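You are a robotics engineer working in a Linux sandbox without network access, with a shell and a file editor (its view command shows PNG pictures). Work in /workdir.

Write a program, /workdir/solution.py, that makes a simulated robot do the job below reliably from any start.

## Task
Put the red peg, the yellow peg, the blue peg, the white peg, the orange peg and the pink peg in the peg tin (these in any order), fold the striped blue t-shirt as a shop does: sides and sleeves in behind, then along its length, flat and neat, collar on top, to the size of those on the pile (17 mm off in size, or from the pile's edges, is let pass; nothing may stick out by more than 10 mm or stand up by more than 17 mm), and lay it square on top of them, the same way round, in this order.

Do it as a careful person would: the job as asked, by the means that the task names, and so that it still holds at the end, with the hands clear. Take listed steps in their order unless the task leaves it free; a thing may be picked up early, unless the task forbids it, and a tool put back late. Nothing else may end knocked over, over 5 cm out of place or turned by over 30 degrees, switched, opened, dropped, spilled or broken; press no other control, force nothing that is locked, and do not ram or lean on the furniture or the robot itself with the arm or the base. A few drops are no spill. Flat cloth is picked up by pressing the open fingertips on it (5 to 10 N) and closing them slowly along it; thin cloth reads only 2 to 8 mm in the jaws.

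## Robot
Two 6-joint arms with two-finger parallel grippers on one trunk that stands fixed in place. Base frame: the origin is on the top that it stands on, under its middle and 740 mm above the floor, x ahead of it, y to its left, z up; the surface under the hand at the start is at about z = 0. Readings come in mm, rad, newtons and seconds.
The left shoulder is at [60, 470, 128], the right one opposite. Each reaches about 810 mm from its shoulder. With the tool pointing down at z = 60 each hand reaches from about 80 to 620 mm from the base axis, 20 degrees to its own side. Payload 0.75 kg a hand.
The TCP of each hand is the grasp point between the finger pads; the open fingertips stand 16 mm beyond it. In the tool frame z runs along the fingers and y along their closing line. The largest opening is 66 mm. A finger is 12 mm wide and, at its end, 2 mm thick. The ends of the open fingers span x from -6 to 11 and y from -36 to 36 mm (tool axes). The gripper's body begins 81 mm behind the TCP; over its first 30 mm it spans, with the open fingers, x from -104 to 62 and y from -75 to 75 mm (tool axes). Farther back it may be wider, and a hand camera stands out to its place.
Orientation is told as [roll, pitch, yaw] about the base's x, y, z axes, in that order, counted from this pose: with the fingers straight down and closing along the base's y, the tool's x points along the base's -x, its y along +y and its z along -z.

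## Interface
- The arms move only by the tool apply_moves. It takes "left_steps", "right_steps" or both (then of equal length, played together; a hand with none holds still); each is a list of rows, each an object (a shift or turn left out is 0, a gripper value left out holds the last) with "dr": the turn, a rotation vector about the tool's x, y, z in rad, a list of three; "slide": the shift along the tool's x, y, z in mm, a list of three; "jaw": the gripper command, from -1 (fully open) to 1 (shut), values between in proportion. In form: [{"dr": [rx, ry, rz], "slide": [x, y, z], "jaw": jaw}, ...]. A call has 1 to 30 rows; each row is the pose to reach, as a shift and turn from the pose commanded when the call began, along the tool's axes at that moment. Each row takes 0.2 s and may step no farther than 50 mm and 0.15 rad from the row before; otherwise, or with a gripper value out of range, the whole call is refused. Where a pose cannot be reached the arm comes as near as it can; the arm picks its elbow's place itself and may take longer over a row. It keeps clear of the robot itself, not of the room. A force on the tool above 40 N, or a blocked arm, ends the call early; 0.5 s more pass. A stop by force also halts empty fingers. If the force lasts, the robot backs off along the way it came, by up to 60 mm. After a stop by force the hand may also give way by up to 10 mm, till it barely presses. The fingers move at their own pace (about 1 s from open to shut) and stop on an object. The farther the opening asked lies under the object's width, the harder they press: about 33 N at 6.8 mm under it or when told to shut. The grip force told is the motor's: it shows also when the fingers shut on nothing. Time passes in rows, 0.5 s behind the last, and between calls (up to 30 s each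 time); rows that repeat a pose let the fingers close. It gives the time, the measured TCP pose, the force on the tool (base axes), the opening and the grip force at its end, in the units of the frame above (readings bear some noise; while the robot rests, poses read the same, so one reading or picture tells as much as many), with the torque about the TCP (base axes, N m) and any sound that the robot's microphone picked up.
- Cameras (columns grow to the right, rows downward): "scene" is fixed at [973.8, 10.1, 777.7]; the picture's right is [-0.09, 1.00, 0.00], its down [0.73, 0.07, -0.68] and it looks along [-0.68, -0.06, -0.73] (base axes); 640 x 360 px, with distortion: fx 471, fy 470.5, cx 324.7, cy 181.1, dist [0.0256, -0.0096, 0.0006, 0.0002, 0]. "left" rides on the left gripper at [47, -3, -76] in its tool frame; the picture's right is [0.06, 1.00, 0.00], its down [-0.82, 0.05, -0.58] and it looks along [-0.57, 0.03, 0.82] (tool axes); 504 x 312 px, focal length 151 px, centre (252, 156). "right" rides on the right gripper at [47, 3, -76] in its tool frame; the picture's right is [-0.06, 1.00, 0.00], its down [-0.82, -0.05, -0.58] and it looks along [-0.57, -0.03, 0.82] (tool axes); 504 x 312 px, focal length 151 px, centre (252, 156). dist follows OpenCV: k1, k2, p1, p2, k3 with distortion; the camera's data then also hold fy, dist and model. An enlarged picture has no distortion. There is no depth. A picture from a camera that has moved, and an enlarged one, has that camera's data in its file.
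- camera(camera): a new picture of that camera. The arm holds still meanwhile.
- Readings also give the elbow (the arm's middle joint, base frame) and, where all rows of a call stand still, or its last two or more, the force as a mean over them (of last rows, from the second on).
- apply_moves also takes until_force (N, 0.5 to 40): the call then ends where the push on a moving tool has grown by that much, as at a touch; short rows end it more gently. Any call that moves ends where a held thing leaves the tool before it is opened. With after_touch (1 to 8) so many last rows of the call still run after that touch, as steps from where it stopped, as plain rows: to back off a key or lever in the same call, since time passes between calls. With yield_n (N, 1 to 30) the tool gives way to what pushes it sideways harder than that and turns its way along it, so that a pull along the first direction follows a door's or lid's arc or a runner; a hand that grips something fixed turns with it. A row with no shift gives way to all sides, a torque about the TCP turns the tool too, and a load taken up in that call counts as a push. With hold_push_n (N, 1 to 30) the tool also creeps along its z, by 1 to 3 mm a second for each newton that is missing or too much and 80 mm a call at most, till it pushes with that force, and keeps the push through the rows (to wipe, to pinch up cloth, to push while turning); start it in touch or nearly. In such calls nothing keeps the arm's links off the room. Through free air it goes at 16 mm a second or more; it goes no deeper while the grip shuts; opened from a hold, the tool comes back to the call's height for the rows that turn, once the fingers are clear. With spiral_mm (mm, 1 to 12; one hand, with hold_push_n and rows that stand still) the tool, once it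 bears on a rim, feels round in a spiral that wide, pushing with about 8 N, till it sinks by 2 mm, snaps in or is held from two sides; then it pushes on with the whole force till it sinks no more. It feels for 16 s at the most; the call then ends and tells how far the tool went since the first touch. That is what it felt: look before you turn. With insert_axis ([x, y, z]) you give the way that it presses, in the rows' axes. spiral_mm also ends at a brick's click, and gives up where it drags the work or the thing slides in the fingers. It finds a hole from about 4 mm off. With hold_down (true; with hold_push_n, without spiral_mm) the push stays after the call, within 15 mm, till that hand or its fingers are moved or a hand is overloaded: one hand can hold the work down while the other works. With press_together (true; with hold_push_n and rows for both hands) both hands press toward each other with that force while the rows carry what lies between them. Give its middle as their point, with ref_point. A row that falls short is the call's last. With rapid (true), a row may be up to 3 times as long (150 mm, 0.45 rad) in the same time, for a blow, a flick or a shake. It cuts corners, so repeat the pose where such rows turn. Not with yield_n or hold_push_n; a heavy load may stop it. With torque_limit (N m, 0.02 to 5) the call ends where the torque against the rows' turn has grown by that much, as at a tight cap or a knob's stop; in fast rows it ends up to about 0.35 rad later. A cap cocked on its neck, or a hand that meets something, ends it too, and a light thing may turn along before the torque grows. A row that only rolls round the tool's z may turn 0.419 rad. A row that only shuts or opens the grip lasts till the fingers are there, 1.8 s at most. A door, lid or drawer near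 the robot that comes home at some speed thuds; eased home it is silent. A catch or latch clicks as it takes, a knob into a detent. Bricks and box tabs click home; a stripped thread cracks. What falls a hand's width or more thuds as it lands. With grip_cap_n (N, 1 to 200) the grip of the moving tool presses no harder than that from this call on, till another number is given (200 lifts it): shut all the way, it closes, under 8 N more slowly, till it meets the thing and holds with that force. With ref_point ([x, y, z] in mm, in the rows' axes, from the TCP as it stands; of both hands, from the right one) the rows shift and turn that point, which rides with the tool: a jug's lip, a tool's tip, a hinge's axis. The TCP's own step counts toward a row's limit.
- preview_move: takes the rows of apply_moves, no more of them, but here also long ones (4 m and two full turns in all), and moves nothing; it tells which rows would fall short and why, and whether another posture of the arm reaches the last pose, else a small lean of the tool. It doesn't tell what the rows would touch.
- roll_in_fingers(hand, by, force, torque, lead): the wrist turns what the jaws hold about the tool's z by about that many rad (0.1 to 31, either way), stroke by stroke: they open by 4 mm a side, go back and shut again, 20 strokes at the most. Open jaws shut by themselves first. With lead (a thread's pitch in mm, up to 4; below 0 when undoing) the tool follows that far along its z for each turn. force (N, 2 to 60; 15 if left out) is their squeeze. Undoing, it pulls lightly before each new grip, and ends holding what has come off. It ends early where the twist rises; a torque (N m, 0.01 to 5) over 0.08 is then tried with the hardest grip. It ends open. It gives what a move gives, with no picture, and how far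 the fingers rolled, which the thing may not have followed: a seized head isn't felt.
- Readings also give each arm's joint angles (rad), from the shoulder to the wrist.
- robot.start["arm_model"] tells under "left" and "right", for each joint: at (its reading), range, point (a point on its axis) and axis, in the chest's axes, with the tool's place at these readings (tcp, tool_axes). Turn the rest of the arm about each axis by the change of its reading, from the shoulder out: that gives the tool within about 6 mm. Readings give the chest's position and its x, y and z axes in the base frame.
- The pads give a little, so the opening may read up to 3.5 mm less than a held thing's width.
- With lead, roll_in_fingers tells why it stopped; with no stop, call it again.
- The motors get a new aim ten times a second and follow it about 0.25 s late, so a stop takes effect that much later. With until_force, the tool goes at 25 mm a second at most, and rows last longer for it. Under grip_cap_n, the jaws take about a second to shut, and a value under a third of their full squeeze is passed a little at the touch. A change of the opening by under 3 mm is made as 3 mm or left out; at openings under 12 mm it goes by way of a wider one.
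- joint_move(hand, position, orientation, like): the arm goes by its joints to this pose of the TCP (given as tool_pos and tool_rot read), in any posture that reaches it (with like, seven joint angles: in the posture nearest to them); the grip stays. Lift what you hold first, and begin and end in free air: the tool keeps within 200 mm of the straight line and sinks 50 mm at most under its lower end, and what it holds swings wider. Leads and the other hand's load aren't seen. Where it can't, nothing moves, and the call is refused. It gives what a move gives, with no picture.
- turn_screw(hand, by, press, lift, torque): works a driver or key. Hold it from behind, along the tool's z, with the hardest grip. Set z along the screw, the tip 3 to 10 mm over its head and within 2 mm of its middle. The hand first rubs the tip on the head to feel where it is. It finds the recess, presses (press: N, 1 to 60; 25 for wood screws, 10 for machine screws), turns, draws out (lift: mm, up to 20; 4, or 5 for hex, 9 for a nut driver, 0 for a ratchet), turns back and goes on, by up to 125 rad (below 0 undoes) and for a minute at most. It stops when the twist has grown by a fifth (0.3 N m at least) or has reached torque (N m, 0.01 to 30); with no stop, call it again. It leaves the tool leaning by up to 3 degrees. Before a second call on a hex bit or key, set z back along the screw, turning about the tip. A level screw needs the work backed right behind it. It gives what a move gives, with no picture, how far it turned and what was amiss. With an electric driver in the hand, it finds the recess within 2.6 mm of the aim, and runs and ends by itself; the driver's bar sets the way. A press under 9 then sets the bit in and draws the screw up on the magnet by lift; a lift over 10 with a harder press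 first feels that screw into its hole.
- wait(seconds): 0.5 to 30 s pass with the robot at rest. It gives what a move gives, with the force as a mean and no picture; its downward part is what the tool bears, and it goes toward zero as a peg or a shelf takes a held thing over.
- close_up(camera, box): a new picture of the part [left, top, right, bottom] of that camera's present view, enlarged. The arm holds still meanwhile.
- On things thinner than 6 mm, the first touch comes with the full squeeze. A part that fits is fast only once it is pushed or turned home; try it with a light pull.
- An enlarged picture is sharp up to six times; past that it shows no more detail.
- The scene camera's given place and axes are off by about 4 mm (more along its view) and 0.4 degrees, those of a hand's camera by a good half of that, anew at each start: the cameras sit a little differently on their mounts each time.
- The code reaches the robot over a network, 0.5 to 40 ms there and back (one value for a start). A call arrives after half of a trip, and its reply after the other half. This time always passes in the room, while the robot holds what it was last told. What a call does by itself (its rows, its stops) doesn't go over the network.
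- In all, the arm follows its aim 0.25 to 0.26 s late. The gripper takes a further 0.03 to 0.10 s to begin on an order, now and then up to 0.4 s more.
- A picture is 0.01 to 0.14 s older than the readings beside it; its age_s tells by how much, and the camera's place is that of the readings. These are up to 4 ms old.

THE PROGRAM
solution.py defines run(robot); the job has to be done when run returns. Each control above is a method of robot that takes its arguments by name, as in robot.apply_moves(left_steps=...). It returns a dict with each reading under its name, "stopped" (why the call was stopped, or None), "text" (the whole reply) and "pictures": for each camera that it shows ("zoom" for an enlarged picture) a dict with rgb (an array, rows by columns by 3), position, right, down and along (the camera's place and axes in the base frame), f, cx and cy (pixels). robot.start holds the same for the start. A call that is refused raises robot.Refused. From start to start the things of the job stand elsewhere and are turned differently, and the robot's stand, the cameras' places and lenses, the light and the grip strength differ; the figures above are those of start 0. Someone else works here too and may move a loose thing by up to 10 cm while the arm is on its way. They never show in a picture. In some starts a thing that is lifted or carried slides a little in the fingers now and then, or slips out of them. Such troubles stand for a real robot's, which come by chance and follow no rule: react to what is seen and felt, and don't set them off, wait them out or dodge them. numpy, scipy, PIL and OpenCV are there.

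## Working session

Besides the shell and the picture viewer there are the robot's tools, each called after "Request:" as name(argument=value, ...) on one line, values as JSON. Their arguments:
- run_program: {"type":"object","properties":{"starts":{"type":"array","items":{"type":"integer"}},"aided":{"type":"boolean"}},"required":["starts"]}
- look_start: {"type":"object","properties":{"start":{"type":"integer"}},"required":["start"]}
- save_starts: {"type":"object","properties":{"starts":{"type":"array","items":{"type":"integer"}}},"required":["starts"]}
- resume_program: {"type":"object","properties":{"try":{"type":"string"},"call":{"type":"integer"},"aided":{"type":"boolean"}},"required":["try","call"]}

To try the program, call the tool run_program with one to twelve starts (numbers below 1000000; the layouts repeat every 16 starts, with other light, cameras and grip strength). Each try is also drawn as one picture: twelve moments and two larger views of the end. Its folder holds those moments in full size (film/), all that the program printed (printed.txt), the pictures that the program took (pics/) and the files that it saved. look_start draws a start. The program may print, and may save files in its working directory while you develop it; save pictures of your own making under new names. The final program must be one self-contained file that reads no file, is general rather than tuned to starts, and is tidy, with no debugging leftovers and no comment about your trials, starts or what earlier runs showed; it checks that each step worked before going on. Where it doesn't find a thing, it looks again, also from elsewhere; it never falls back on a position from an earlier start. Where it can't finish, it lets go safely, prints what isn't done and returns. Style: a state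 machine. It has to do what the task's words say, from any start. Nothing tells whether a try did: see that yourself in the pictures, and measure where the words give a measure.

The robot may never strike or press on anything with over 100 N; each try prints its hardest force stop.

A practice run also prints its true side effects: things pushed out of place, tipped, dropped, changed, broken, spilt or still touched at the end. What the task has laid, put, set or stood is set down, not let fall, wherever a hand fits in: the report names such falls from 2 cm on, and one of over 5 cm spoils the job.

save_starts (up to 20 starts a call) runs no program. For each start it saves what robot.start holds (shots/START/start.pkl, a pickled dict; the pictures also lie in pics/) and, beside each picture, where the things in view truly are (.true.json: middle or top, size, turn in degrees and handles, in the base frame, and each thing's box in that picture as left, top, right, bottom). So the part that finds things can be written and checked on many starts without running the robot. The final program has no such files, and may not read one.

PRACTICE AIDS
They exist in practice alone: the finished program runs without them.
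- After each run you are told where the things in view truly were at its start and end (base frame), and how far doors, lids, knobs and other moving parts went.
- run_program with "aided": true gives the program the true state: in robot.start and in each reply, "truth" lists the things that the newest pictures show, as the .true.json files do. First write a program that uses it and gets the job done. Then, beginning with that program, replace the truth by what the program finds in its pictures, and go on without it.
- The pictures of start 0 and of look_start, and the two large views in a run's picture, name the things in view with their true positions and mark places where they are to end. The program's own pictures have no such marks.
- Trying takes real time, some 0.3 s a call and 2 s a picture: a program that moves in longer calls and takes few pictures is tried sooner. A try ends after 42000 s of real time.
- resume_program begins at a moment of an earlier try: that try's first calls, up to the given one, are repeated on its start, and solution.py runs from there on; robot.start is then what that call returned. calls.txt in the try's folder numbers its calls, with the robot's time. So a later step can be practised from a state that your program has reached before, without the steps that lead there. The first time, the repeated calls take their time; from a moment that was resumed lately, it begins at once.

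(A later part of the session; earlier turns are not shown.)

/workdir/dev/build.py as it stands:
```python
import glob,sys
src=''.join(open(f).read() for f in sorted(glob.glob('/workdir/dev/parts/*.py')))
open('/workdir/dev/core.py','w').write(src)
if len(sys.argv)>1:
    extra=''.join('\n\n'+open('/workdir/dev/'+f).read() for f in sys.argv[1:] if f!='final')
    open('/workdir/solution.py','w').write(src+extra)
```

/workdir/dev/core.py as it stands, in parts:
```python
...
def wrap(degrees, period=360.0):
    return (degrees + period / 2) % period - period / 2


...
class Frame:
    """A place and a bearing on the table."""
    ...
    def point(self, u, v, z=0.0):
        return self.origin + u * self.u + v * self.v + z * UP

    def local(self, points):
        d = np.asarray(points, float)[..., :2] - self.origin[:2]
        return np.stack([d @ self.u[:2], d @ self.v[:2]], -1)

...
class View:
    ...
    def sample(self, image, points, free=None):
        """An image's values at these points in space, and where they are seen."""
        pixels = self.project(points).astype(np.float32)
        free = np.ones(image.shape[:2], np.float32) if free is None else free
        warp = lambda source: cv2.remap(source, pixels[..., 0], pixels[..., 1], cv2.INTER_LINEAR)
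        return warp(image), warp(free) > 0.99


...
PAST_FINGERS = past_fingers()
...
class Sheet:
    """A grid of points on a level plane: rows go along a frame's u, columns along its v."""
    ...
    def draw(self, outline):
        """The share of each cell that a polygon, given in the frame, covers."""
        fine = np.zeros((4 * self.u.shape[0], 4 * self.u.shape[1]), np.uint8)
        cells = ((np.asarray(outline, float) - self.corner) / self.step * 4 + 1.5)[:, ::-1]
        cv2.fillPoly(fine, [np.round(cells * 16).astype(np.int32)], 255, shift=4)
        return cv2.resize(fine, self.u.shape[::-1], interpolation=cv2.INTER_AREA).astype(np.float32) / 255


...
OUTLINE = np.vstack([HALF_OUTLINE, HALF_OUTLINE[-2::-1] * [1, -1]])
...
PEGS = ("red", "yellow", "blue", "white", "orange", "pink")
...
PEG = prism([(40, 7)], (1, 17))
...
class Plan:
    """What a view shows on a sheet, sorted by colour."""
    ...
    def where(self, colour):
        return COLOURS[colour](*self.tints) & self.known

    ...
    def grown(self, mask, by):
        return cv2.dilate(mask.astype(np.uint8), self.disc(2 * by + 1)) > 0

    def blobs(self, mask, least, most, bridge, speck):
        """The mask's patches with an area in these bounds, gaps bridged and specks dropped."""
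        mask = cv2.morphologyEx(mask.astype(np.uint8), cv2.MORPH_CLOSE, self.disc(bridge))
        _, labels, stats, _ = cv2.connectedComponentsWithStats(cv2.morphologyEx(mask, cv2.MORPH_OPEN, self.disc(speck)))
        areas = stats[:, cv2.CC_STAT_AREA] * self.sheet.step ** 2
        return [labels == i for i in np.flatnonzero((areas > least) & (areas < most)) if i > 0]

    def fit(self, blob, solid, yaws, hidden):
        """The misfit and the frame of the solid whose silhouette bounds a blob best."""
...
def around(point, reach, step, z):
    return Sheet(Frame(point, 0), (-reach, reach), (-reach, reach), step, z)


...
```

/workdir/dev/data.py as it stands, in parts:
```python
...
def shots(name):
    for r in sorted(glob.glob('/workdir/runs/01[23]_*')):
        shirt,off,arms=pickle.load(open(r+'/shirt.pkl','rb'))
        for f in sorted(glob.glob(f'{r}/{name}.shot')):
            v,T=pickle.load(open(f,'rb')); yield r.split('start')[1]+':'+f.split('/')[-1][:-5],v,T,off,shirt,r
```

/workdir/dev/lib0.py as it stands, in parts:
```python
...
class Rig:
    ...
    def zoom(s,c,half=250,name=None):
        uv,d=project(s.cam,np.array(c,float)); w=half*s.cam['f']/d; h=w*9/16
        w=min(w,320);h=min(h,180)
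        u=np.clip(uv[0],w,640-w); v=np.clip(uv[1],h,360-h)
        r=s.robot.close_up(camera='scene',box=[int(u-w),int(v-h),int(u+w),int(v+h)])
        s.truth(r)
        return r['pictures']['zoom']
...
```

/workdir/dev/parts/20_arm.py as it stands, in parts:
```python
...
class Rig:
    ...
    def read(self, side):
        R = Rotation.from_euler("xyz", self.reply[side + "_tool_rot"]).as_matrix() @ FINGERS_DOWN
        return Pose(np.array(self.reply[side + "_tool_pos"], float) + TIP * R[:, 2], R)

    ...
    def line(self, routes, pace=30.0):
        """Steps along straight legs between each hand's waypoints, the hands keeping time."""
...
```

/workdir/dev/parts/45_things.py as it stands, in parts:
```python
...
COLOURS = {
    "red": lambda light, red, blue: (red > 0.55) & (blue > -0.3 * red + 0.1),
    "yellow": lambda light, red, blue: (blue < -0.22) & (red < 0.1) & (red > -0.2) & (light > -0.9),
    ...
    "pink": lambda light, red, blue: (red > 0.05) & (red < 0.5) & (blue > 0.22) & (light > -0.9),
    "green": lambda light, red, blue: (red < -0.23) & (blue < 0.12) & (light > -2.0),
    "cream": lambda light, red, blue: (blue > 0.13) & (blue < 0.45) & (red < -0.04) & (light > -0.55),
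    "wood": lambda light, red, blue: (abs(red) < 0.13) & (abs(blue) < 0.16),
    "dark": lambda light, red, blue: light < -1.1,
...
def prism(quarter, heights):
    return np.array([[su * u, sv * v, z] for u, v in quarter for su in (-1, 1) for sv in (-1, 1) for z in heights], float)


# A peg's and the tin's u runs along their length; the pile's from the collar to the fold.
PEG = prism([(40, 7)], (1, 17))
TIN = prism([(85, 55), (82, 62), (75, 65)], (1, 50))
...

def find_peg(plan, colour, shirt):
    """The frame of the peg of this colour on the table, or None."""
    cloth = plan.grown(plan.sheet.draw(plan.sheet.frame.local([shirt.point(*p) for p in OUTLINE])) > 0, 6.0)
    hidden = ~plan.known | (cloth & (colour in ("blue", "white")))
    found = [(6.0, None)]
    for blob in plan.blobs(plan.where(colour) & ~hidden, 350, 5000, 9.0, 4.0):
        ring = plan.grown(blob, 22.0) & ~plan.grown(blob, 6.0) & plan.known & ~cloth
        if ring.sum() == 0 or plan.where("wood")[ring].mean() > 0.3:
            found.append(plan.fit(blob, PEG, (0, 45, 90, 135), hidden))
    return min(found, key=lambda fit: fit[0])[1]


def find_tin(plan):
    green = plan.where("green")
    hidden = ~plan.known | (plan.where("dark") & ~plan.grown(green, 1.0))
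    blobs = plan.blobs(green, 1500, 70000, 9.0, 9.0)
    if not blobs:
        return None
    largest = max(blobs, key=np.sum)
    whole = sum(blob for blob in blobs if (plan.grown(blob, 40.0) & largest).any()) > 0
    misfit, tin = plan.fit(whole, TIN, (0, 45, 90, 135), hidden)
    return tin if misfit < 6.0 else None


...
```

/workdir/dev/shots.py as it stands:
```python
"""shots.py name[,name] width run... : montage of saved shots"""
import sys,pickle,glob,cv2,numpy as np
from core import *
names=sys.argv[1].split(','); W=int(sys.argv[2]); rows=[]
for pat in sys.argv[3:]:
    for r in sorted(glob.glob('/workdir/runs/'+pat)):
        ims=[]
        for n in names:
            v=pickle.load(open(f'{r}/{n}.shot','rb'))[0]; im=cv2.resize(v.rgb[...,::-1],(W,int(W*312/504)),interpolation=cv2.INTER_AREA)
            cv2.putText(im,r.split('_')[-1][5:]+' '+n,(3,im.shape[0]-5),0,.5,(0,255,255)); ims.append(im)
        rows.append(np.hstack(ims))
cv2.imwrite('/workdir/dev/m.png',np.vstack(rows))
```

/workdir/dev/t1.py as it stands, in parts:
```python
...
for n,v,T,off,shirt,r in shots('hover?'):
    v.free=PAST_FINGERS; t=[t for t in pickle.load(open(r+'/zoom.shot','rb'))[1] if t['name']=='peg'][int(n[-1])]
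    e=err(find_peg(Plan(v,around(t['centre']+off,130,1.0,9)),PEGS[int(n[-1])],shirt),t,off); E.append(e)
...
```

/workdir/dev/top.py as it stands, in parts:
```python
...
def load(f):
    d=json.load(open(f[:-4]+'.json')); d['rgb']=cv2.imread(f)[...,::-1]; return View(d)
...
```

```bash
cd /workdir/dev; cat data.py; cat ov.py; python3 t1.py; cat ../runs/013_start8/solution.py | head -70; ls ../runs/013_start8
```

```text
import glob,pickle,numpy as np
from core import *
def shots(name):
    for r in sorted(glob.glob('/workdir/runs/01[23]_*')):
        shirt,off,arms=pickle.load(open(r+'/shirt.pkl','rb'))
        for f in sorted(glob.glob(f'{r}/{name}.shot')):
            v,T=pickle.load(open(f,'rb')); yield r.split('start')[1]+':'+f.split('/')[-1][:-5],v,T,off,shirt,r
"""ov.py name z half k run... : top-down pictures from saved hand views"""
import sys,pickle,cv2,numpy as np
from core import *
def ortho(v,frame,hu,hv,z,k):
    sh=Sheet(frame,(-hu,hu),(-hv,hv),1/k,z); im=v.sample(v.rgb,sh.points)[0][...,::-1].copy(); return im,sh
def box(im,sh,f,a=114.5,b=94.5,c=(0,255,0)):
    P=[f.point(u,v) for u,v in((-a,-b),(-a,b),(a,b),(a,-b))]; q=((sh.frame.local(P)-sh.corner)/sh.step)[:,::-1]
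    cv2.polylines(im,[np.round(q*16).astype(np.int32)],True,c,1,cv2.LINE_AA,4)
10:hover0 [-3.3 -6.9 -0.3]
10:hover1 [ -0.9 -16.3  -1.5]
10:hover2 [-3.3 -7.1  1. ]
11:hover2 [-4.6 -7.8 -1.2]
12:hover2 [ 5.6 -7.2  1.2]
13:hover3 [ 3.4 15.3  3. ]
14:hover0 [ 1.4 -9.8  1.1]
14:hover2 [ -1.3 -12.2  -0.7]
15:hover2 [-4.1 -7.5  0.1]
8:hover0 [nan nan nan]
8:hover1 [-6.6 -3.5  2. ]
8:hover2 [ -4.1 -10.7   0.3]
9:hover0 [nan nan nan]
9:hover1 [nan nan nan]
9:hover2 [-0.3 -6.7 -0.2]
hover 48 missing 3 mean [-1.6 -3.8  0.3] sd [2.7 4.5 1.3] max [ 6.6 16.3  5.3]
3.5505552291870117
10:tin [ -3.4   1.1 -89.5]
11:tin [-4.7 -0.  89.5]
12:tin [  3.4  -5.8 -89.9]
13:tin [ -3.3   2.  -89.2]
14:tin [  0.5  -5.3 -89. ]
15:tin [-5.5 -0.5 88.5]
8:tin [-2.2 -2.7 89.8]
9:tin [-2.9  0.5 89.2]
tin 8 missing 0 mean [-2.3 -1.3 -0.1] sd [ 2.7  2.7 89.3] max [ 5.5  5.8 89.9]
0.47839903831481934
10:tin1 [ -6.8   0.8 -89. ]
11:tin1 [-10.7  -1.5  85.6]
12:tin1 [ 2.8 -6.9 87.9]
13:tin1 [-5.3  2.7 89.2]
14:tin1 [  1.5  -3.5 -89. ]
15:tin1 [-9.1 -0.8 87.7]
8:tin1 [ -4.6   2.7 -89.1]
9:tin1 [ -5.4   2.2 -88.6]
tin1 8 missing 0 mean [-4.7 -0.5 -0.7] sd [ 4.4  3.2 88.3] max [10.7  6.9 89.2]
0.5689785480499268
0:pegs2 [nan nan nan]
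1:pegs2 [-6.6  2.2 89.9]
2:pegs2 [  0.6  -5.3 -89.5]
3:pegs2 [ -0.   -3.6 -89.6]
4:pegs2 [ 1.3 -1.7 89.6]
5:pegs2 [-5.1  1.7 89.3]
6:pegs2 [ -2.2  -3.2 -89.7]
7:pegs2 [ -4.2  -1.9 -89.4]
pegs2 8 missing 1 mean [ -2.3  -1.7 -12.8] sd [ 2.8  2.5 88.7] max [ 6.6  5.3 89.9]
0.5471515655517578
7:find0 [nan nan nan]
12:find0 [-9.7  0.3  1.9]
find0 16 missing 1 mean [-1.  -0.   0.8] sd [3.2 1.4 0.6] max [9.7 3.1 1.9]
0.8827419281005859
12:home [-9.8 -0.5  1.7]
home 16 missing 0 mean [-1.1 -0.5  0.7] sd [2.9 1.6 0.5] max [9.8 2.6 1.7]
0.8776159286499023
12:back [-9.6 -1.4  1.8]
back 15 missing 0 mean [-1.4 -0.5  0.8] sd [3.2 1.7 0.4] max [9.6 3.3 1.8]
0.910362720489502
import sys; sys.path.insert(0,'/workdir/dev')
from harness import *
def course(a,b,way,n):
    L=np.linalg.norm(b.origin-a.origin); t=np.linspace(0,1,n+1)[:,None]
    C=[a.origin,a.origin+L/3*heading(a.yaw+way),b.origin-L/3*heading(b.yaw+way),b.origin]
    P=(1-t)**3*C[0]+3*t*(1-t)**2*C[1]+3*t*t*(1-t)*C[2]+t**3*C[3]; D=(1-t)**2*(C[1]-C[0])+2*t*(1-t)*(C[2]-C[1])+t*t*(C[3]-C[2])
    return [Frame(p,bearing(d)) for p,d in zip(P,D)]
def push(rig,a,b,way,lean,c=100):
    L='left'; z=10.5 if lean else 7; d=np.linalg.norm(b.origin-a.origin); F=course(a,b,way,int(d/15)+1); half=94.5 if way%180 else 114.5
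    off=np.clip(-c*c*np.radians(wrap(b.yaw-a.yaw))/d,-50,50); log('off',round(off),round(d))
    P=lambda f,back,z:Pose(f.point(-half-(4 if lean else 6)-back,off,z),attitude(f.yaw,lean))
    travel(rig,L,P(F[0],35,110)); rig.go({L:[Step(P(F[0],35,z+3),66),P(F[0],15,z)]},pace=25)
    rig.play({L:[Step(P(f,0,z)) for f in F]}); state(rig,'pushed',[L]); log(rig.reply['left_joint angles'])
    rig.go({L:[P(F[-1],25,z+5),P(F[-1],40,110)]},pace=30)
@guarded
def run(robot):
    rig,shirt=setup(robot); A=rig.arms; n=number()
    T={t['name']:t for t in robot.start['truth']}; oc=np.array(T['striped blue t-shirt']['own_corners'],float)
    off=at(shirt.origin-(oc[0]+oc[1])/2,0); log('offset',off); pickle.dump((shirt,off,rig.arms),open('shirt.pkl','wb'))
    park(rig); v=View(rig.cam)
    q=v.project(np.array([[x,y,0] for x in(110,690) for y in(-450,20)],float)); box=np.r_[np.maximum(q.min(0),0),np.minimum(q.max(0),(640,360))]
    r=robot.close_up(camera='scene',box=[int(b) for b in box]); pickle.dump((View(r['pictures']['zoom']),r['truth']),open('zoom.shot','wb'))
    for i,t in enumerate(t for t in r['truth'] if t['name']=='peg'):
        c=t['centre']+off; yaw=wrap(t['yaw']-50,180)+50
        for lean in range(0,50,2):
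            R=attitude(yaw,lean)
            if A['right'].stretch(Pose(c,R))<MOST_STRETCH: break
        shot(rig,'right',Pose(c-75*R[:,2],R),f'hover{i}')
        if i in(1,3):
            z=robot.close_up(camera='right',box=[172,20,332,130]); pickle.dump((A['right'].camera(rig.read('right'),View(z['pictures']['zoom'])),z['truth']),open(f'hz{i}.shot','wb'))
    t=T['peg tin']; shot(rig,'right',viewpoint(A['right'],t['centre']+off,290,wrap(t['yaw']-90,180)),'tin')
    shot(rig,'right',Pose(at(t['centre']+off,130),attitude(wrap(t['yaw']-90,180))),'tin1')
    travel(rig,'right',PARKED['right']); S={}
    S.update(shot(rig,'left',viewpoint(A['left'],np.array((400,570,40.)),400,-90),'find0')[1])
    def frame(t): return Frame(t['centre']+off,wrap(t['yaw']-90,180))
    def see(f,name,yaw=-90):
        S=shot(rig,'left',viewpoint(A['left'],f.point(0,0,40),340,f.yaw+yaw),name)[1]
        c,r=S['folded cream t-shirt'],S.get('folded red t-shirt'); log(name,'cream',c['centre'],c['yaw'],'red',r and (r['centre'],r['yaw']),'err',f.local(frame(c).origin),round(wrap(frame(c).yaw-f.yaw,180),1)); return frame(c)
    home=frame(S['folded cream t-shirt']); see(home,'home')
    du,dy=((25,0),(0,-30),(-20,0),(-35,25))[n%4]; du-=170*np.tan(np.radians(dy/2))*(n%4==1)
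    away=home.moved(du,170,dy); push(rig,home,away,90,48); now=see(away,'away'); push(rig,now,home,-90,0); now=see(home,'back')
    g=now.moved(-35); push(rig,now,g,180,0); now=see(g,'in'); g=now.moved(35); push(rig,now,g,0,20); see(g,'out')
away.shot
back.shot
calls.txt
film
film.png
find0.shot
home.shot
hover0.shot
hover1.shot
hover2.shot
hover3.shot
hover4.shot
hover5.shot
hz1.shot
hz3.shot
in.shot
log.txt
pics
printed.txt
shirt.pkl
solution.py
tin.shot
tin1.shot
zoom.shot
```

```bash
cd /workdir/dev; cat > t3.py <<'E'
from data import *
import sys
ims=[]
want=sys.argv[1].split(',')
for n,v,T,off,shirt,r in shots('hover?'):
    if n not in want: continue
    v.free=PAST_FINGERS; t=[t for t in pickle.load(open(r+'/zoom.shot','rb'))[1] if t['name']=='peg'][int(n[-1])]
    sh=around(t['centre']+off,100,0.5,9); pl=Plan(v,sh); im=v.sample(v.rgb,sh.points)[0][...,::-1].copy()
    m=pl.where(PEGS[int(n[-1])]); cs,_=cv2.findContours(m.astype(np.uint8),cv2.RETR_LIST,cv2.CHAIN_APPROX_NONE); cv2.drawContours(im,cs,-1,(0,255,0),1)
    f=Frame(t['centre']+off,t['yaw']); P=[f.point(a,b) for a,b in((-40,-9),(-40,9),(40,9),(40,-9))]; q=((sh.frame.local(P)-sh.corner)/sh.step)[:,::-1]
    cv2.polylines(im,[np.round(q).astype(np.int32)],True,(255,0,255),1); cv2.putText(im,n,(3,14),0,.5,(0,0,0))
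    raw=cv2.resize(v.rgb[0:200,152:352,::-1],(400,400),interpolation=cv2.INTER_CUBIC)
    ims.append(np.vstack([im,raw]))
cv2.imwrite('m.png',np.hstack(ims))
E
python3 t3.py 10:hover1,8:hover0,9:hover1,14:hover2
```

```text
(no output)
```

View /workdir/dev/m.png

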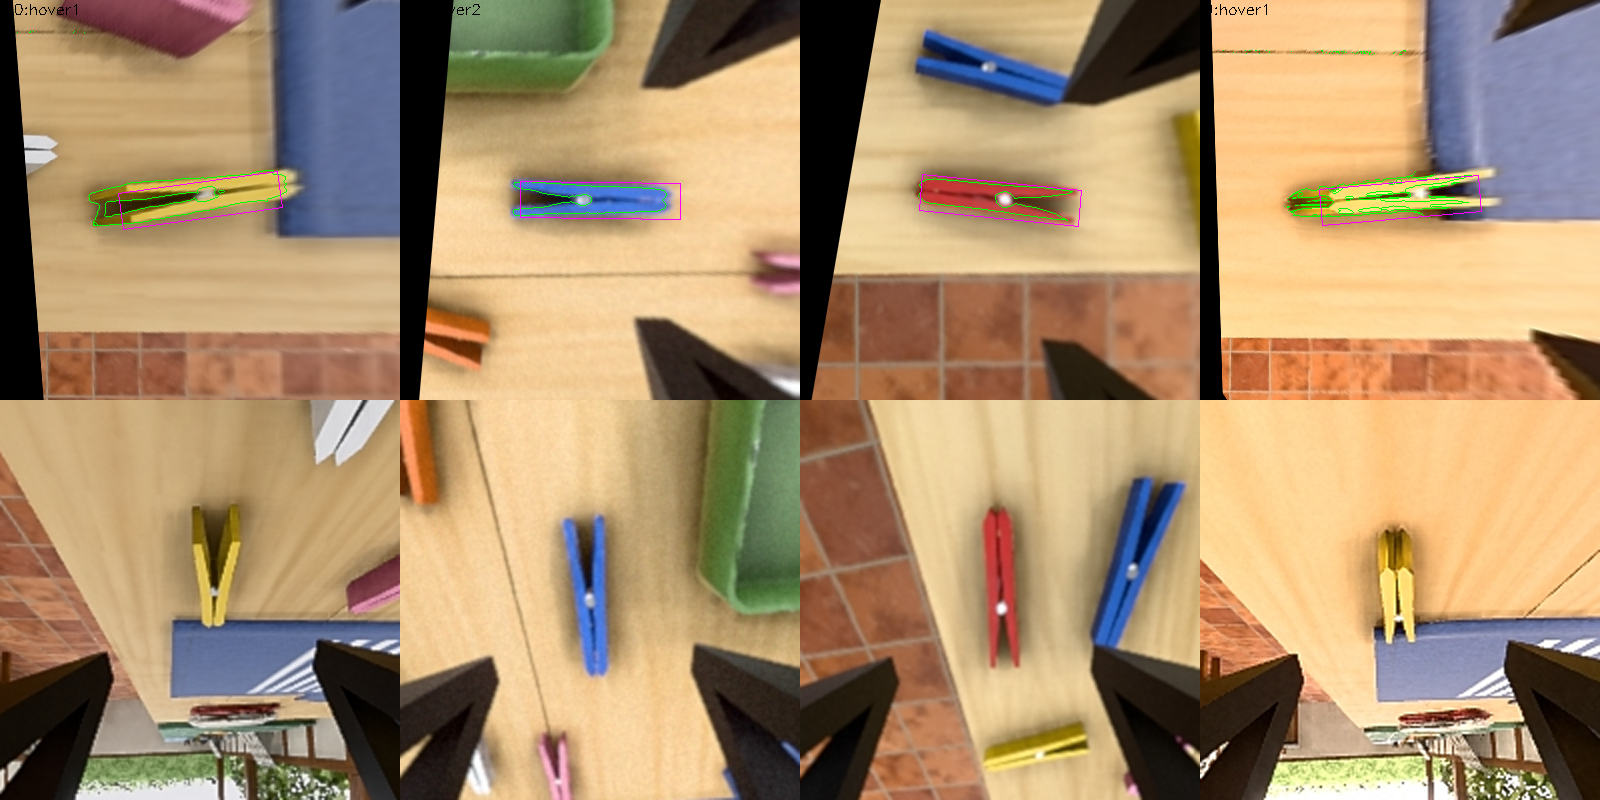

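```bash
cd /workdir/dev; cat > t4.py <<'E'
from data import *
np.set_printoptions(precision=2,suppress=True,linewidth=200)
for n,v,T,off,shirt,r in shots('hover?'):
    if n not in ('8:hover0','9:hover0'): continue
    v.free=PAST_FINGERS; t=[t for t in pickle.load(open(r+'/zoom.shot','rb'))[1] if t['name']=='peg'][int(n[-1])]
    plan=Plan(v,around(t['centre']+off,130,1.0,9)); hidden=~plan.known
    for blob in plan.blobs(plan.where('red') & ~hidden, 35, 50000, 9.0, 4.0):
        ring = plan.grown(blob, 22.0) & ~plan.grown(blob, 6.0) & plan.known
        print(n,blob.sum(),plan.where('wood')[ring].mean(),plan.fit(blob, PEG, (0, 45, 90, 135), hidden)[0],[np.median(a[ring]) for a in plan.tints])
E
python3 t4.py; sed -n '/^def run/,$p' ../runs/012_start0/solution.py | head -20; python3 shots.py pegs0,pegs1,pegs2,pegs3 420 012_start1 012_start5 012_start7
```

```text
8:hover0 883 0.9830812612150731 6.823248835934931 [np.float32(-0.011275427), np.float32(-0.0047899634), np.float32(0.007525388)]
9:hover0 808 0.9086345381526104 17.076968586684202 [np.float32(0.009756094), np.float32(0.01224314), np.float32(-0.029002257)]
def run(robot):
    rig,shirt=setup(robot); A=rig.arms; n=number()
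    T={t['name']:t for t in robot.start['truth']}; oc=np.array(T['striped blue t-shirt']['own_corners'],float)
    off=at(shirt.origin-(oc[0]+oc[1])/2,0); log('offset',off); pickle.dump((shirt,off,rig.arms),open('shirt.pkl','wb'))
    park(rig); v=View(rig.cam)
    q=v.project(np.array([[x,y,0] for x in(110,690) for y in(-450,20)],float)); box=np.r_[np.maximum(q.min(0),0),np.minimum(q.max(0),(640,360))]
    r=robot.close_up(camera='scene',box=[int(b) for b in box]); pickle.dump((View(r['pictures']['zoom']),r['truth']),open('zoom.shot','wb'))
    for i,(t,h,yaw) in enumerate((((490,-300,0),400,90),((490,-110,0),400,90),((270,-230,0),400,90),((480,-220,0),430,0))):
        shot(rig,'right',viewpoint(A['right'],np.array(t,float),h,yaw),f'pegs{i}')
    travel(rig,'right',PARKED['right']); S={}
    for i,(t,h,yaw) in enumerate((((380,560,40),460,-90),((380,560,40),460,0))):
        S.update(shot(rig,'left',viewpoint(A['left'],np.array(t,float),h,yaw),f'find{i}')[1])
    def frame(t): return Frame(t['centre']+off,wrap(t['yaw']-90,180))
    def see(f,name,yaw=-90):
        S=shot(rig,'left',viewpoint(A['left'],f.point(0,0,40),340,f.yaw+yaw),name)[1]
        c,r=S['folded cream t-shirt'],S.get('folded red t-shirt'); log(name,'cream',c['centre'],c['yaw'],'red',r and (r['centre'],r['yaw']),'err',f.local(frame(c).origin),round(wrap(frame(c).yaw-f.yaw,180),1)); return frame(c)
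    home=frame(S['folded cream t-shirt']); see(home,'home'); see(home,'home0',0)
    # the open shirt is in the way of the real place, so push outward and back
    c=(90,140)[n%2]; away=Frame(home.point(*((30,140),(-20,140),(0,140))[n%3])[:2]+[20,0],home.yaw+(15,-15)[n//2%2])
    push(rig,home,away,-1,c); now=see(away,'away'); push(rig,now,home,1,c); see(home,'back')
```

View /workdir/dev/m.png

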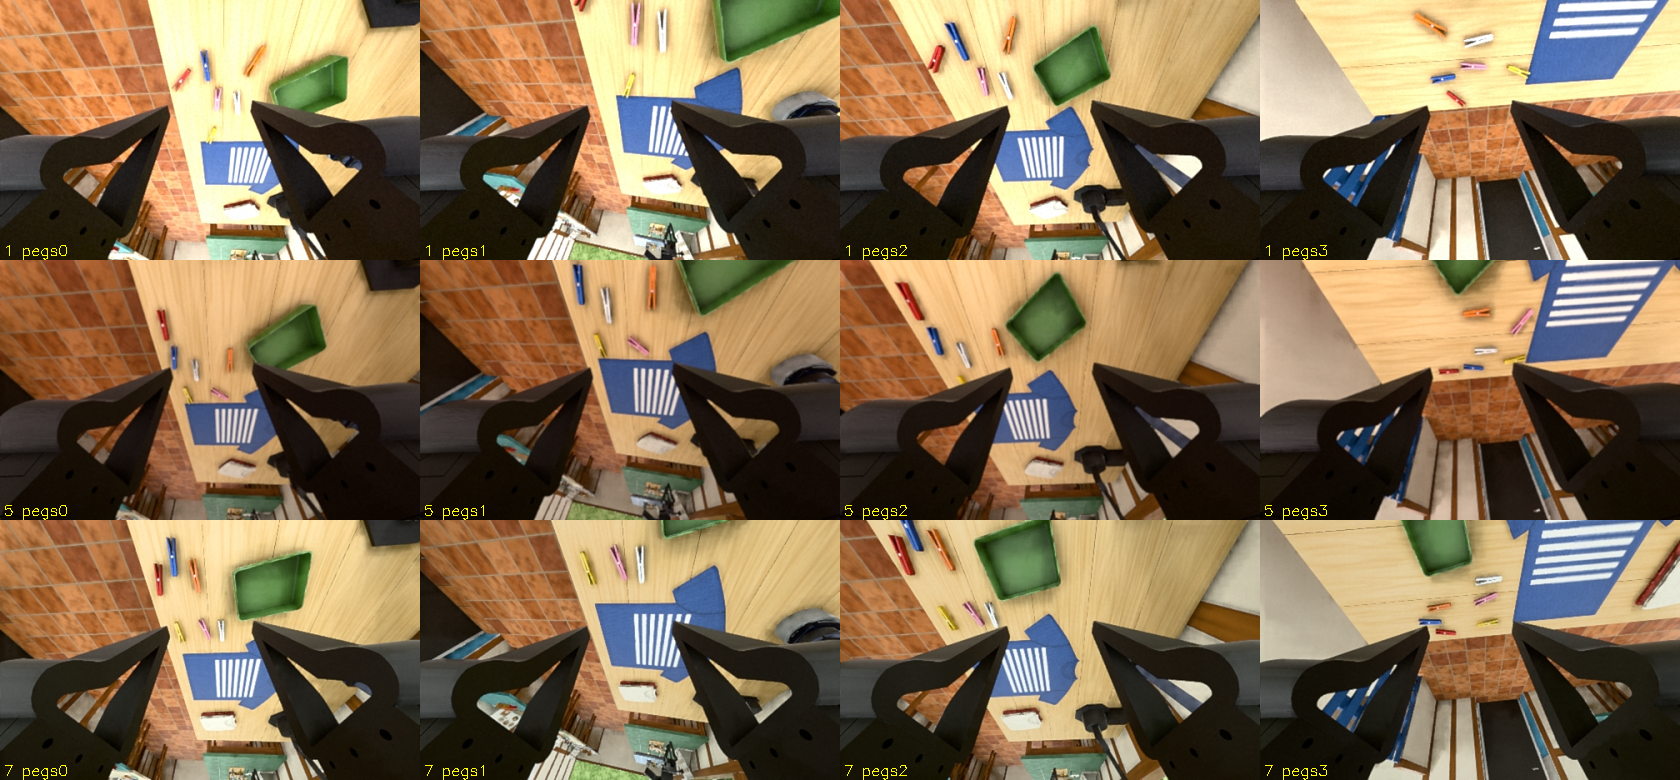

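```bash
cd /workdir/dev; cat > t5.py <<'E'
from data import *
S=800; can=np.full((S,S,3),255,np.uint8); can2=can.copy()
def px(r,b): return (int(S/2+r*230),int(S/2-b*230))
cols={0:(0,0,255),1:(0,200,220),2:(255,0,0),3:(150,150,150),4:(0,120,255),5:(200,100,255)}
rng=np.random.default_rng(0)
wood=[];tin=[]
for n,v,T,off,shirt,r in shots('hover?'):
    v.free=PAST_FINGERS; i=int(n[-1]); t=[t for t in pickle.load(open(r+'/zoom.shot','rb'))[1] if t['name']=='peg'][i]
    f=Frame(t['centre']+off,t['yaw']); sh=Sheet(f,(-60,60),(-30,30),1.0,12); pl=Plan(v,sh)
    ins=(abs(sh.u)<25)&(abs(sh.v)<6)&pl.known; out=(abs(sh.v)>16)&pl.known&(abs(sh.u)<40)
    for m,c,N in ((out,(0,120,0),150),(ins,cols[i],200)):
        L,R,B=[a[m] for a in pl.tints]
        for k in rng.choice(len(L),N):
            if L[k]>-1.1: cv2.circle(can,px(R[k],B[k]),1,c,-1); cv2.circle(can2,px(L[k],B[k]+R[k]),1,c,-1)
for c in can,can2:
  for g in np.arange(-1.5,1.6,.25):
    cv2.line(c,px(g,-2),px(g,2),(200,200,200) if abs(g)>.01 else (0,0,0)); cv2.line(c,px(-2,g),px(2,g),(200,200,200) if abs(g)>.01 else (0,0,0))
cv2.imwrite('m.png',np.hstack([can,can2]))
E
python3 t5.py
```

```text
(no output)
```

View /workdir/dev/m.png

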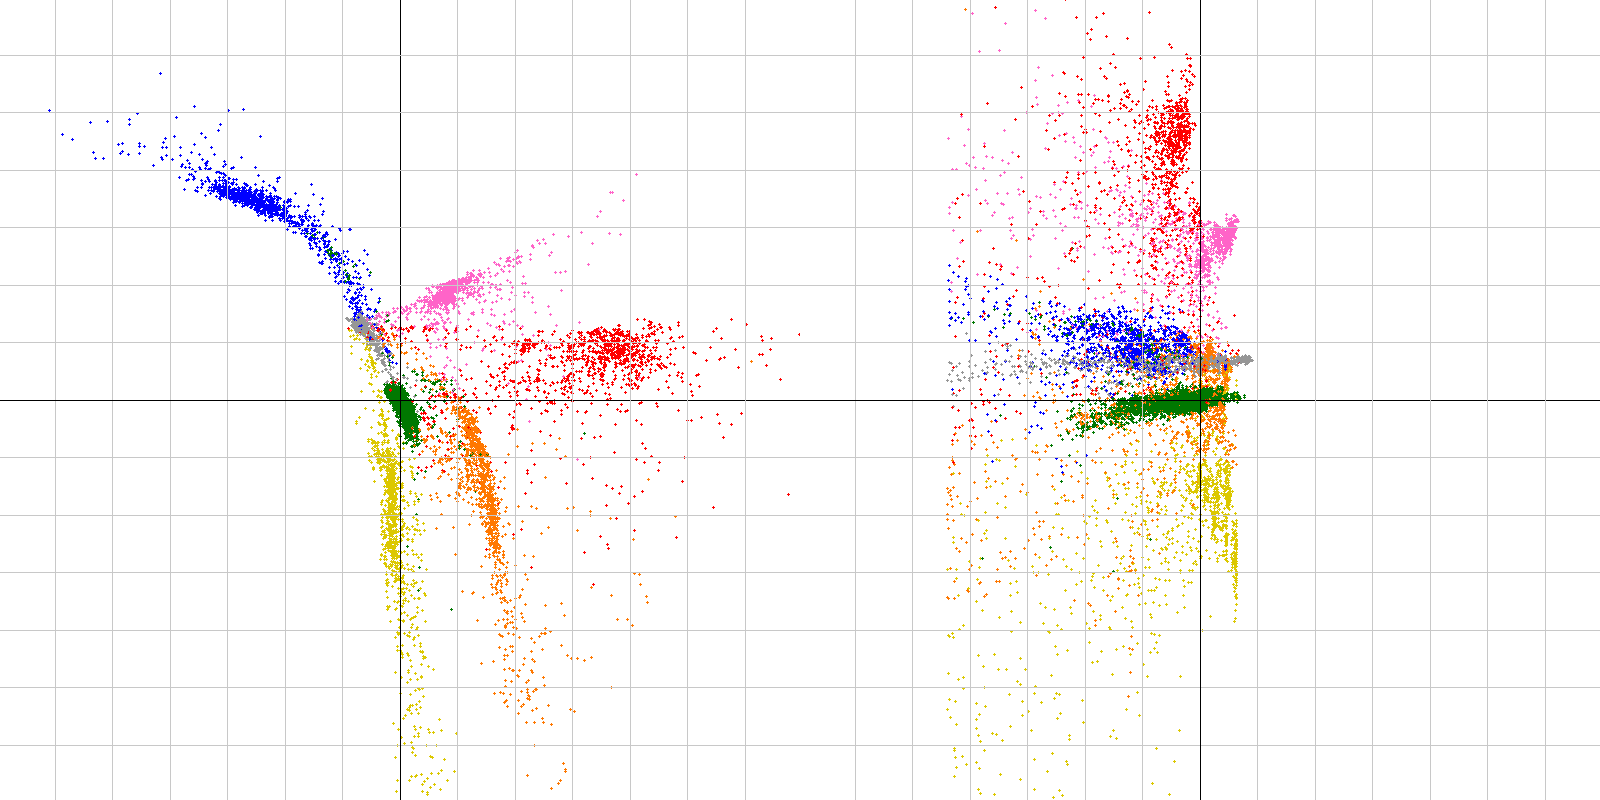

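```bash
cd /workdir/dev; python3 - <<'E'
s=open('parts/45_things.py').read()
a=s.index('    "red": lambda'); b=s.index('    "green": lambda')
s=s[:a]+'''    "red": lambda light, red, blue: (red > 0.42) & (blue > -0.12) & (blue < 0.42),
    "yellow": lambda light, red, blue: (blue < -0.2 - 2.2 * red) & (blue < -0.1) & (abs(red + 0.03) < 0.16) & (light > -1.2),
    "blue": lambda light, red, blue: (blue > 0.5) & (red < -0.23) & (light > -1.3),
    "white": lambda light, red, blue: (blue > 0.17) & (blue < 0.45) & (red < -0.06) & (light > -0.7),
    "orange": lambda light, red, blue: (red > 0.19) & (blue < np.minimum(-0.02, 0.45 - 1.5 * red)) & (light > -1.0),
    "pink": lambda light, red, blue: (red > 0.02) & (blue > 0.25 + 0.3 * red) & (light > -1.0),
'''+s[b:]
s=s.replace("350, 5000, 9.0, 4.0)","350, 5000, 15.0, 4.0)").replace("PEG = prism([(40, 7)], (1, 17))","PEG = prism([(39, 7)], (2, 16))")
open('parts/45_things.py','w').write(s)
E
python3 build.py; cat > t1.py <<'E'
from data import *
import time
np.set_printoptions(precision=1,suppress=True,linewidth=200)
def err(f,t,off,per=180,dy=0): return np.r_[Frame(t['centre']+off,t['yaw']%180).local(f.origin),wrap(f.yaw-t['yaw']-dy,per)] if f else np.full(3,np.nan)
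def rep(n,E):
    E=np.array(E); ok=~np.isnan(E[:,0]); print(n,len(E),'missing',(~ok).sum(),'mean',E[ok].mean(0),'sd',E[ok].std(0),'max',abs(E[ok]).max(0))
def pegs(r):
    import json
    tj=json.load(open(glob.glob(f'/workdir/shots/{r.split("start")[1]}/pics/*scene.true.json')[0])); T=tj if isinstance(tj,list) else next(v for v in tj.values() if isinstance(v,list))
    return [t for t in T if t['name']=='peg']
E=[];t0=time.time()
for n,v,T,off,shirt,r in shots('hover?'):
    v.free=PAST_FINGERS; t=pegs(r)[int(n[-1])]
    e=err(find_peg(Plan(v,around(t['centre']+off,130,1.0,9)),PEGS[int(n[-1])],shirt),t,off); E.append(e)
    if not abs(e).max()<7: print(n,e)
rep('hover',E); print(time.time()-t0)
for pat in ('zoom','pegs0','pegs1','pegs2'):
    E=[];t0=time.time()
    for n,v,T,off,shirt,r in shots(pat):
        if pat!='zoom': v.free=PAST_FINGERS
        pl=Plan(v,Sheet(Frame((0,0),0),(100,750),(-520,100),1.5,9))
        for c,t in zip(PEGS,pegs(r)):
            e=err(find_peg(pl,c,shirt),t,off); E.append(e)
            if abs(e).max()>12 or (np.isnan(e[0]) and pat in('zoom','pegs0')): print(n,c,e)
    rep(pat,E); print(time.time()-t0)
E
python3 t1.py
```

```text
10:hover1 [-10.7   3.1  -1.5]
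12:hover2 [-7.2 -1.   1.1]
14:hover2 [-8.6  0.4  0.2]
8:hover2 [-8.   0.8  0.6]
9:hover0 [nan nan nan]
9:hover1 [nan nan nan]
hover 48 missing 2 mean [-3.5  1.1  0.2] sd [2.8 2.1 0.8] max [10.7  5.   2. ]
3.4023001194000244
0:zoom red [-18.4   0.6   0.5]
0:zoom yellow [-1.1 16.9  0.4]
0:zoom blue [-17.9  12.9  -0.7]
0:zoom white [-15.5  15.4  -0.8]
0:zoom orange [-11.9  13.9   0.8]
0:zoom pink [-15.7  14.6  -0.6]
1:zoom red [-5.7 17.1 -1.2]
1:zoom yellow [ 3.4 17.1 -0.9]
1:zoom blue [ 8.7 15.5 -0.1]
1:zoom white [ 9.2 15.8 -0.8]
1:zoom orange [ 1.6 19.8  0.5]
1:zoom pink [ 4.1 18.4  0.4]
6:zoom red [-4.1 12.9  0.4]
6:zoom yellow [-4.1 13.2 -0.9]
6:zoom blue [-7.7 13.1  0.3]
6:zoom white [-1.5 14.6 -0.3]
6:zoom orange [-2.7 14.1 -0.5]
6:zoom pink [ 3.  17.2 -1.5]
11:zoom red [-2.3 17.3 -1.6]
12:zoom red [-16.4   2.8  -2.1]
12:zoom blue [-12.1   8.5   0.8]
12:zoom white [-13.2   8.6  -1.1]
12:zoom pink [-14.2   5.1   1.1]
15:zoom red [-6.5 13.5 -1. ]
15:zoom blue [-0.2 13.9 -0.2]
15:zoom white [ 2.6 12.8 -1.5]
15:zoom orange [13.3  7.2 -0.5]
15:zoom pink [ 4.7 13.  -1.2]
zoom 96 missing 0 mean [-1.8  5.6 -0.1] sd [6.6 6.7 1.4] max [18.4 19.8  6.5]
6.616277456283569
0:pegs0 pink [nan nan nan]
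1:pegs0 red [nan nan nan]
1:pegs0 blue [nan nan nan]
1:pegs0 pink [nan nan nan]
2:pegs0 blue [nan nan nan]
3:pegs0 blue [nan nan nan]
4:pegs0 yellow [-220.8  206.1   14.9]
4:pegs0 blue [nan nan nan]
4:pegs0 pink [nan nan nan]
5:pegs0 blue [nan nan nan]
7:pegs0 orange [ 364.5 -192.    -7. ]
pegs0 48 missing 9 mean [2.5 1.1 0.3] sd [68.3 45.2  3.8] max [364.5 206.1  14.9]
3.5397305488586426
1:pegs1 yellow [-184.4  158.4   49.5]
2:pegs1 red [ -4.7 -12.9  16.7]
6:pegs1 orange [ 332.4 -172.4    3.4]
pegs1 48 missing 11 mean [ 2.3 -0.3  1.9] sd [62.5 38.7  8.8] max [332.4 172.4  49.5]
2.5609660148620605
pegs2 48 missing 11 mean [-0.3  1.8  0.4] sd [2.9 3.9 3.8] max [10.8  9.7 10.8]
2.3981170654296875
```

```bash
cd /workdir/dev; cat > t3.py <<'E'
from data import *
import sys,json
def pegs(r):
    tj=json.load(open(glob.glob(f'/workdir/shots/{r.split("start")[1]}/pics/*scene.true.json')[0])); T=tj if isinstance(tj,list) else next(v for v in tj.values() if isinstance(v,list))
    return [t for t in T if t['name']=='peg']
ims=[]
for w in sys.argv[1].split(','):
  k,name,c=w.split(':')
  for n,v,T,off,shirt,r in shots(name):
    if n!=k+':'+name: continue
    v.free=PAST_FINGERS; t=pegs(r)[PEGS.index(c)]
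    sh=around(t['centre']+off,130,0.65,9) if 'hover' in name else Sheet(Frame((0,0),0),(100,750),(-550,100),1.625,9); pl=Plan(v,sh); im=v.sample(v.rgb,sh.points)[0][...,::-1].copy()
    m=pl.where(c); cs,_=cv2.findContours(m.astype(np.uint8),cv2.RETR_LIST,cv2.CHAIN_APPROX_NONE); cv2.drawContours(im,cs,-1,(0,255,0),1)
    f=find_peg(pl,c,shirt)
    if f:
        P=[f.point(a,b) for a,b in((-40,-9),(-40,9),(40,9),(40,-9))]; q=((sh.frame.local(P)-sh.corner)/sh.step)[:,::-1]
        cv2.polylines(im,[np.round(q).astype(np.int32)],True,(255,0,255),1)
    cv2.putText(im,w,(3,14),0,.5,(0,0,255)); ims.append(im[:400,:400])
while len(ims)%4: ims.append(ims[0]*0)
cv2.imwrite('m.png',np.vstack([np.hstack(ims[i:i+4]) for i in range(0,len(ims),4)]))
E
python3 t3.py 9:hover0:red,9:hover1:yellow,4:pegs0:yellow,7:pegs0:orange,1:pegs0:pink,2:pegs0:blue,1:pegs1:yellow,14:hover2:blue
```

```text
(no output)
```

View /workdir/dev/m.png

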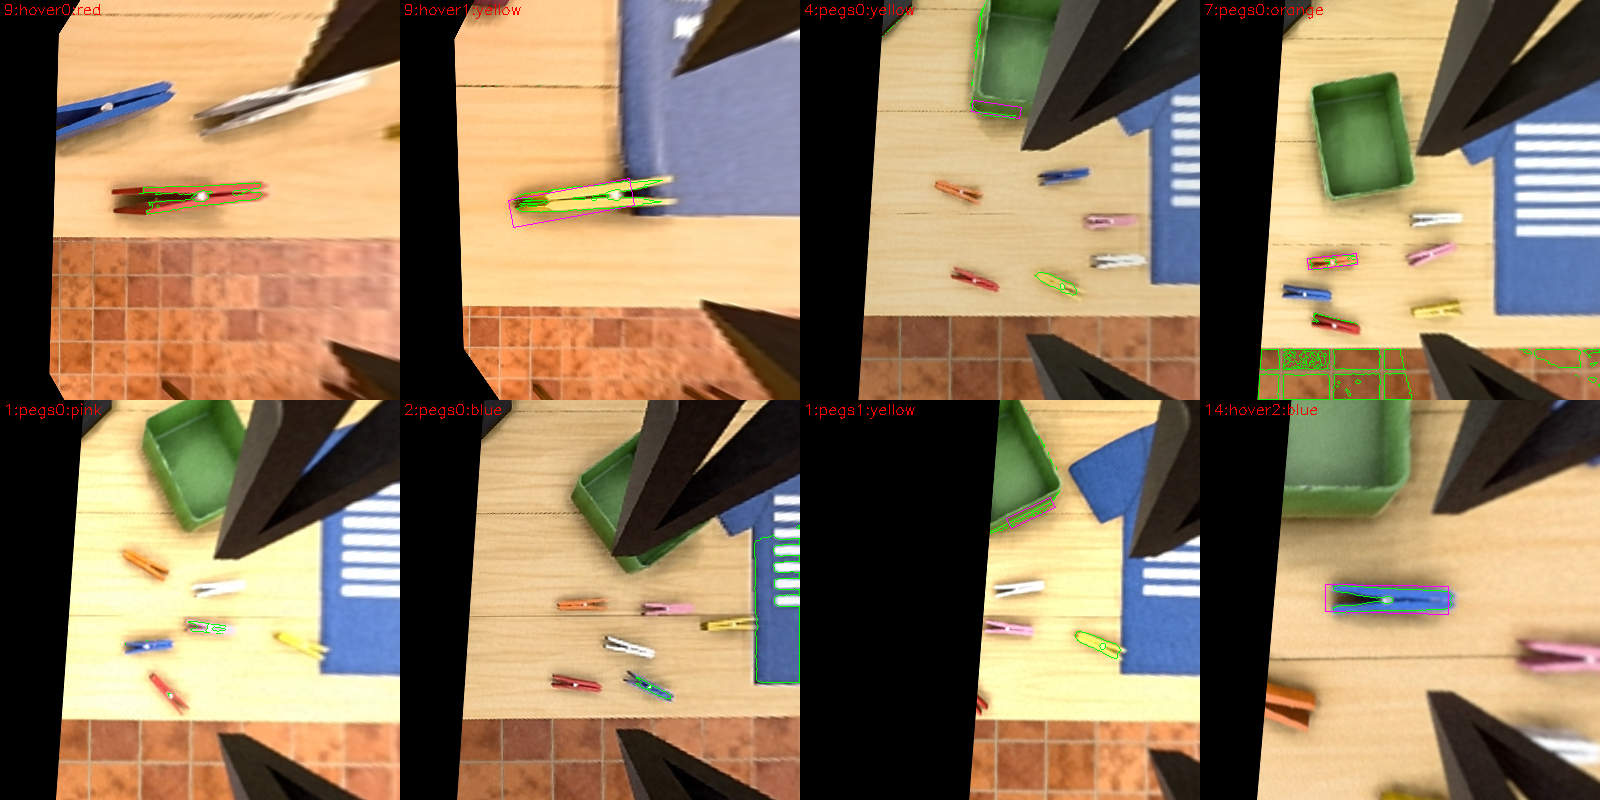

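```bash
cd /workdir/dev; python3 - <<'E'
s=open('parts/45_things.py').read()
s=s.replace('''    "wood": lambda light, red, blue: (abs(red) < 0.13) & (abs(blue) < 0.16),''','''    "wood": lambda light, red, blue: (abs(blue + 2.2 * red) < 0.22) & (blue > -0.3) & (blue < 0.15) & (light > -0.9),''')
a=s.index('def find_peg('); b=s.index('def find_tin(')
s=s[:a]+'''def find_peg(plan, colour, shirt):
    """The frame of the peg of this colour on the table, or None."""
    cloth = plan.grown(plan.sheet.draw(plan.sheet.frame.local([shirt.point(*p) for p in OUTLINE])) > 0, 6.0)
    tin = plan.grown(sum(plan.blobs(plan.where("green"), 300, np.inf, 3.0, 5.0), np.zeros(cloth.shape)), 10.0)
    hidden = ~plan.known | (cloth & (colour in ("blue", "white"))) | (tin & (colour == "yellow"))
    own, wood = plan.where(colour) & ~hidden, plan.where("wood")
    shaded = plan.grown(own, 7.0) & ~(wood | cloth | tin | hidden)
    found = [(7.0, None)]
    for blob in plan.blobs(own | shaded, 450, 5000, 9.0, 5.0):
        ring = plan.grown(blob, 22.0) & ~plan.grown(blob, 6.0) & plan.known & ~(cloth | tin)
        share = own[blob].mean()
        if share > 0.2 and (ring.sum() == 0 or wood[ring].mean() > 0.45):
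            misfit, peg = plan.fit(blob, PEG, (0, 45, 90, 135), hidden)
            found.append((misfit + 3.0 * (1 - share), peg))
    return min(found, key=lambda fit: fit[0])[1]


'''+s[b:]
s=s.replace("PEG = prism([(39, 7)], (2, 16))","PEG = prism([(40, 8)], (1, 16))")
open('parts/45_things.py','w').write(s)
E
python3 build.py; sed -i "s/if abs(e).max()>12 or/if abs(e).max()>22 or/" t1.py; python3 t1.py
```

```text
14:hover2 [-7.2  0.6  0.1]
9:hover0 [-15.1   3.1   0.6]
9:hover1 [nan nan nan]
hover 48 missing 1 mean [-3.   1.2  0.2] sd [3.1 2.  0.9] max [15.1  4.6  3.3]
3.843353509902954
zoom 96 missing 0 mean [-1.9  5.5 -0.1] sd [6.7 6.7 1.1] max [18.5 20.1  5.4]
5.274067163467407
0:pegs0 pink [nan nan nan]
4:pegs0 yellow [nan nan nan]
4:pegs0 blue [nan nan nan]
4:pegs0 white [-88.9 141.6   3.3]
pegs0 48 missing 3 mean [-4.3  4.   0.4] sd [13.2 20.9  2.7] max [ 88.9 141.6  10. ]
3.107546806335449
pegs1 48 missing 12 mean [-1.   0.6 -0.5] sd [2.8 2.2 2.6] max [8.  5.  8.8]
2.2655436992645264
pegs2 48 missing 11 mean [-0.4  2.1  0.5] sd [2.2 3.2 2.7] max [ 4.4  8.1 10. ]
2.31882381439209
```

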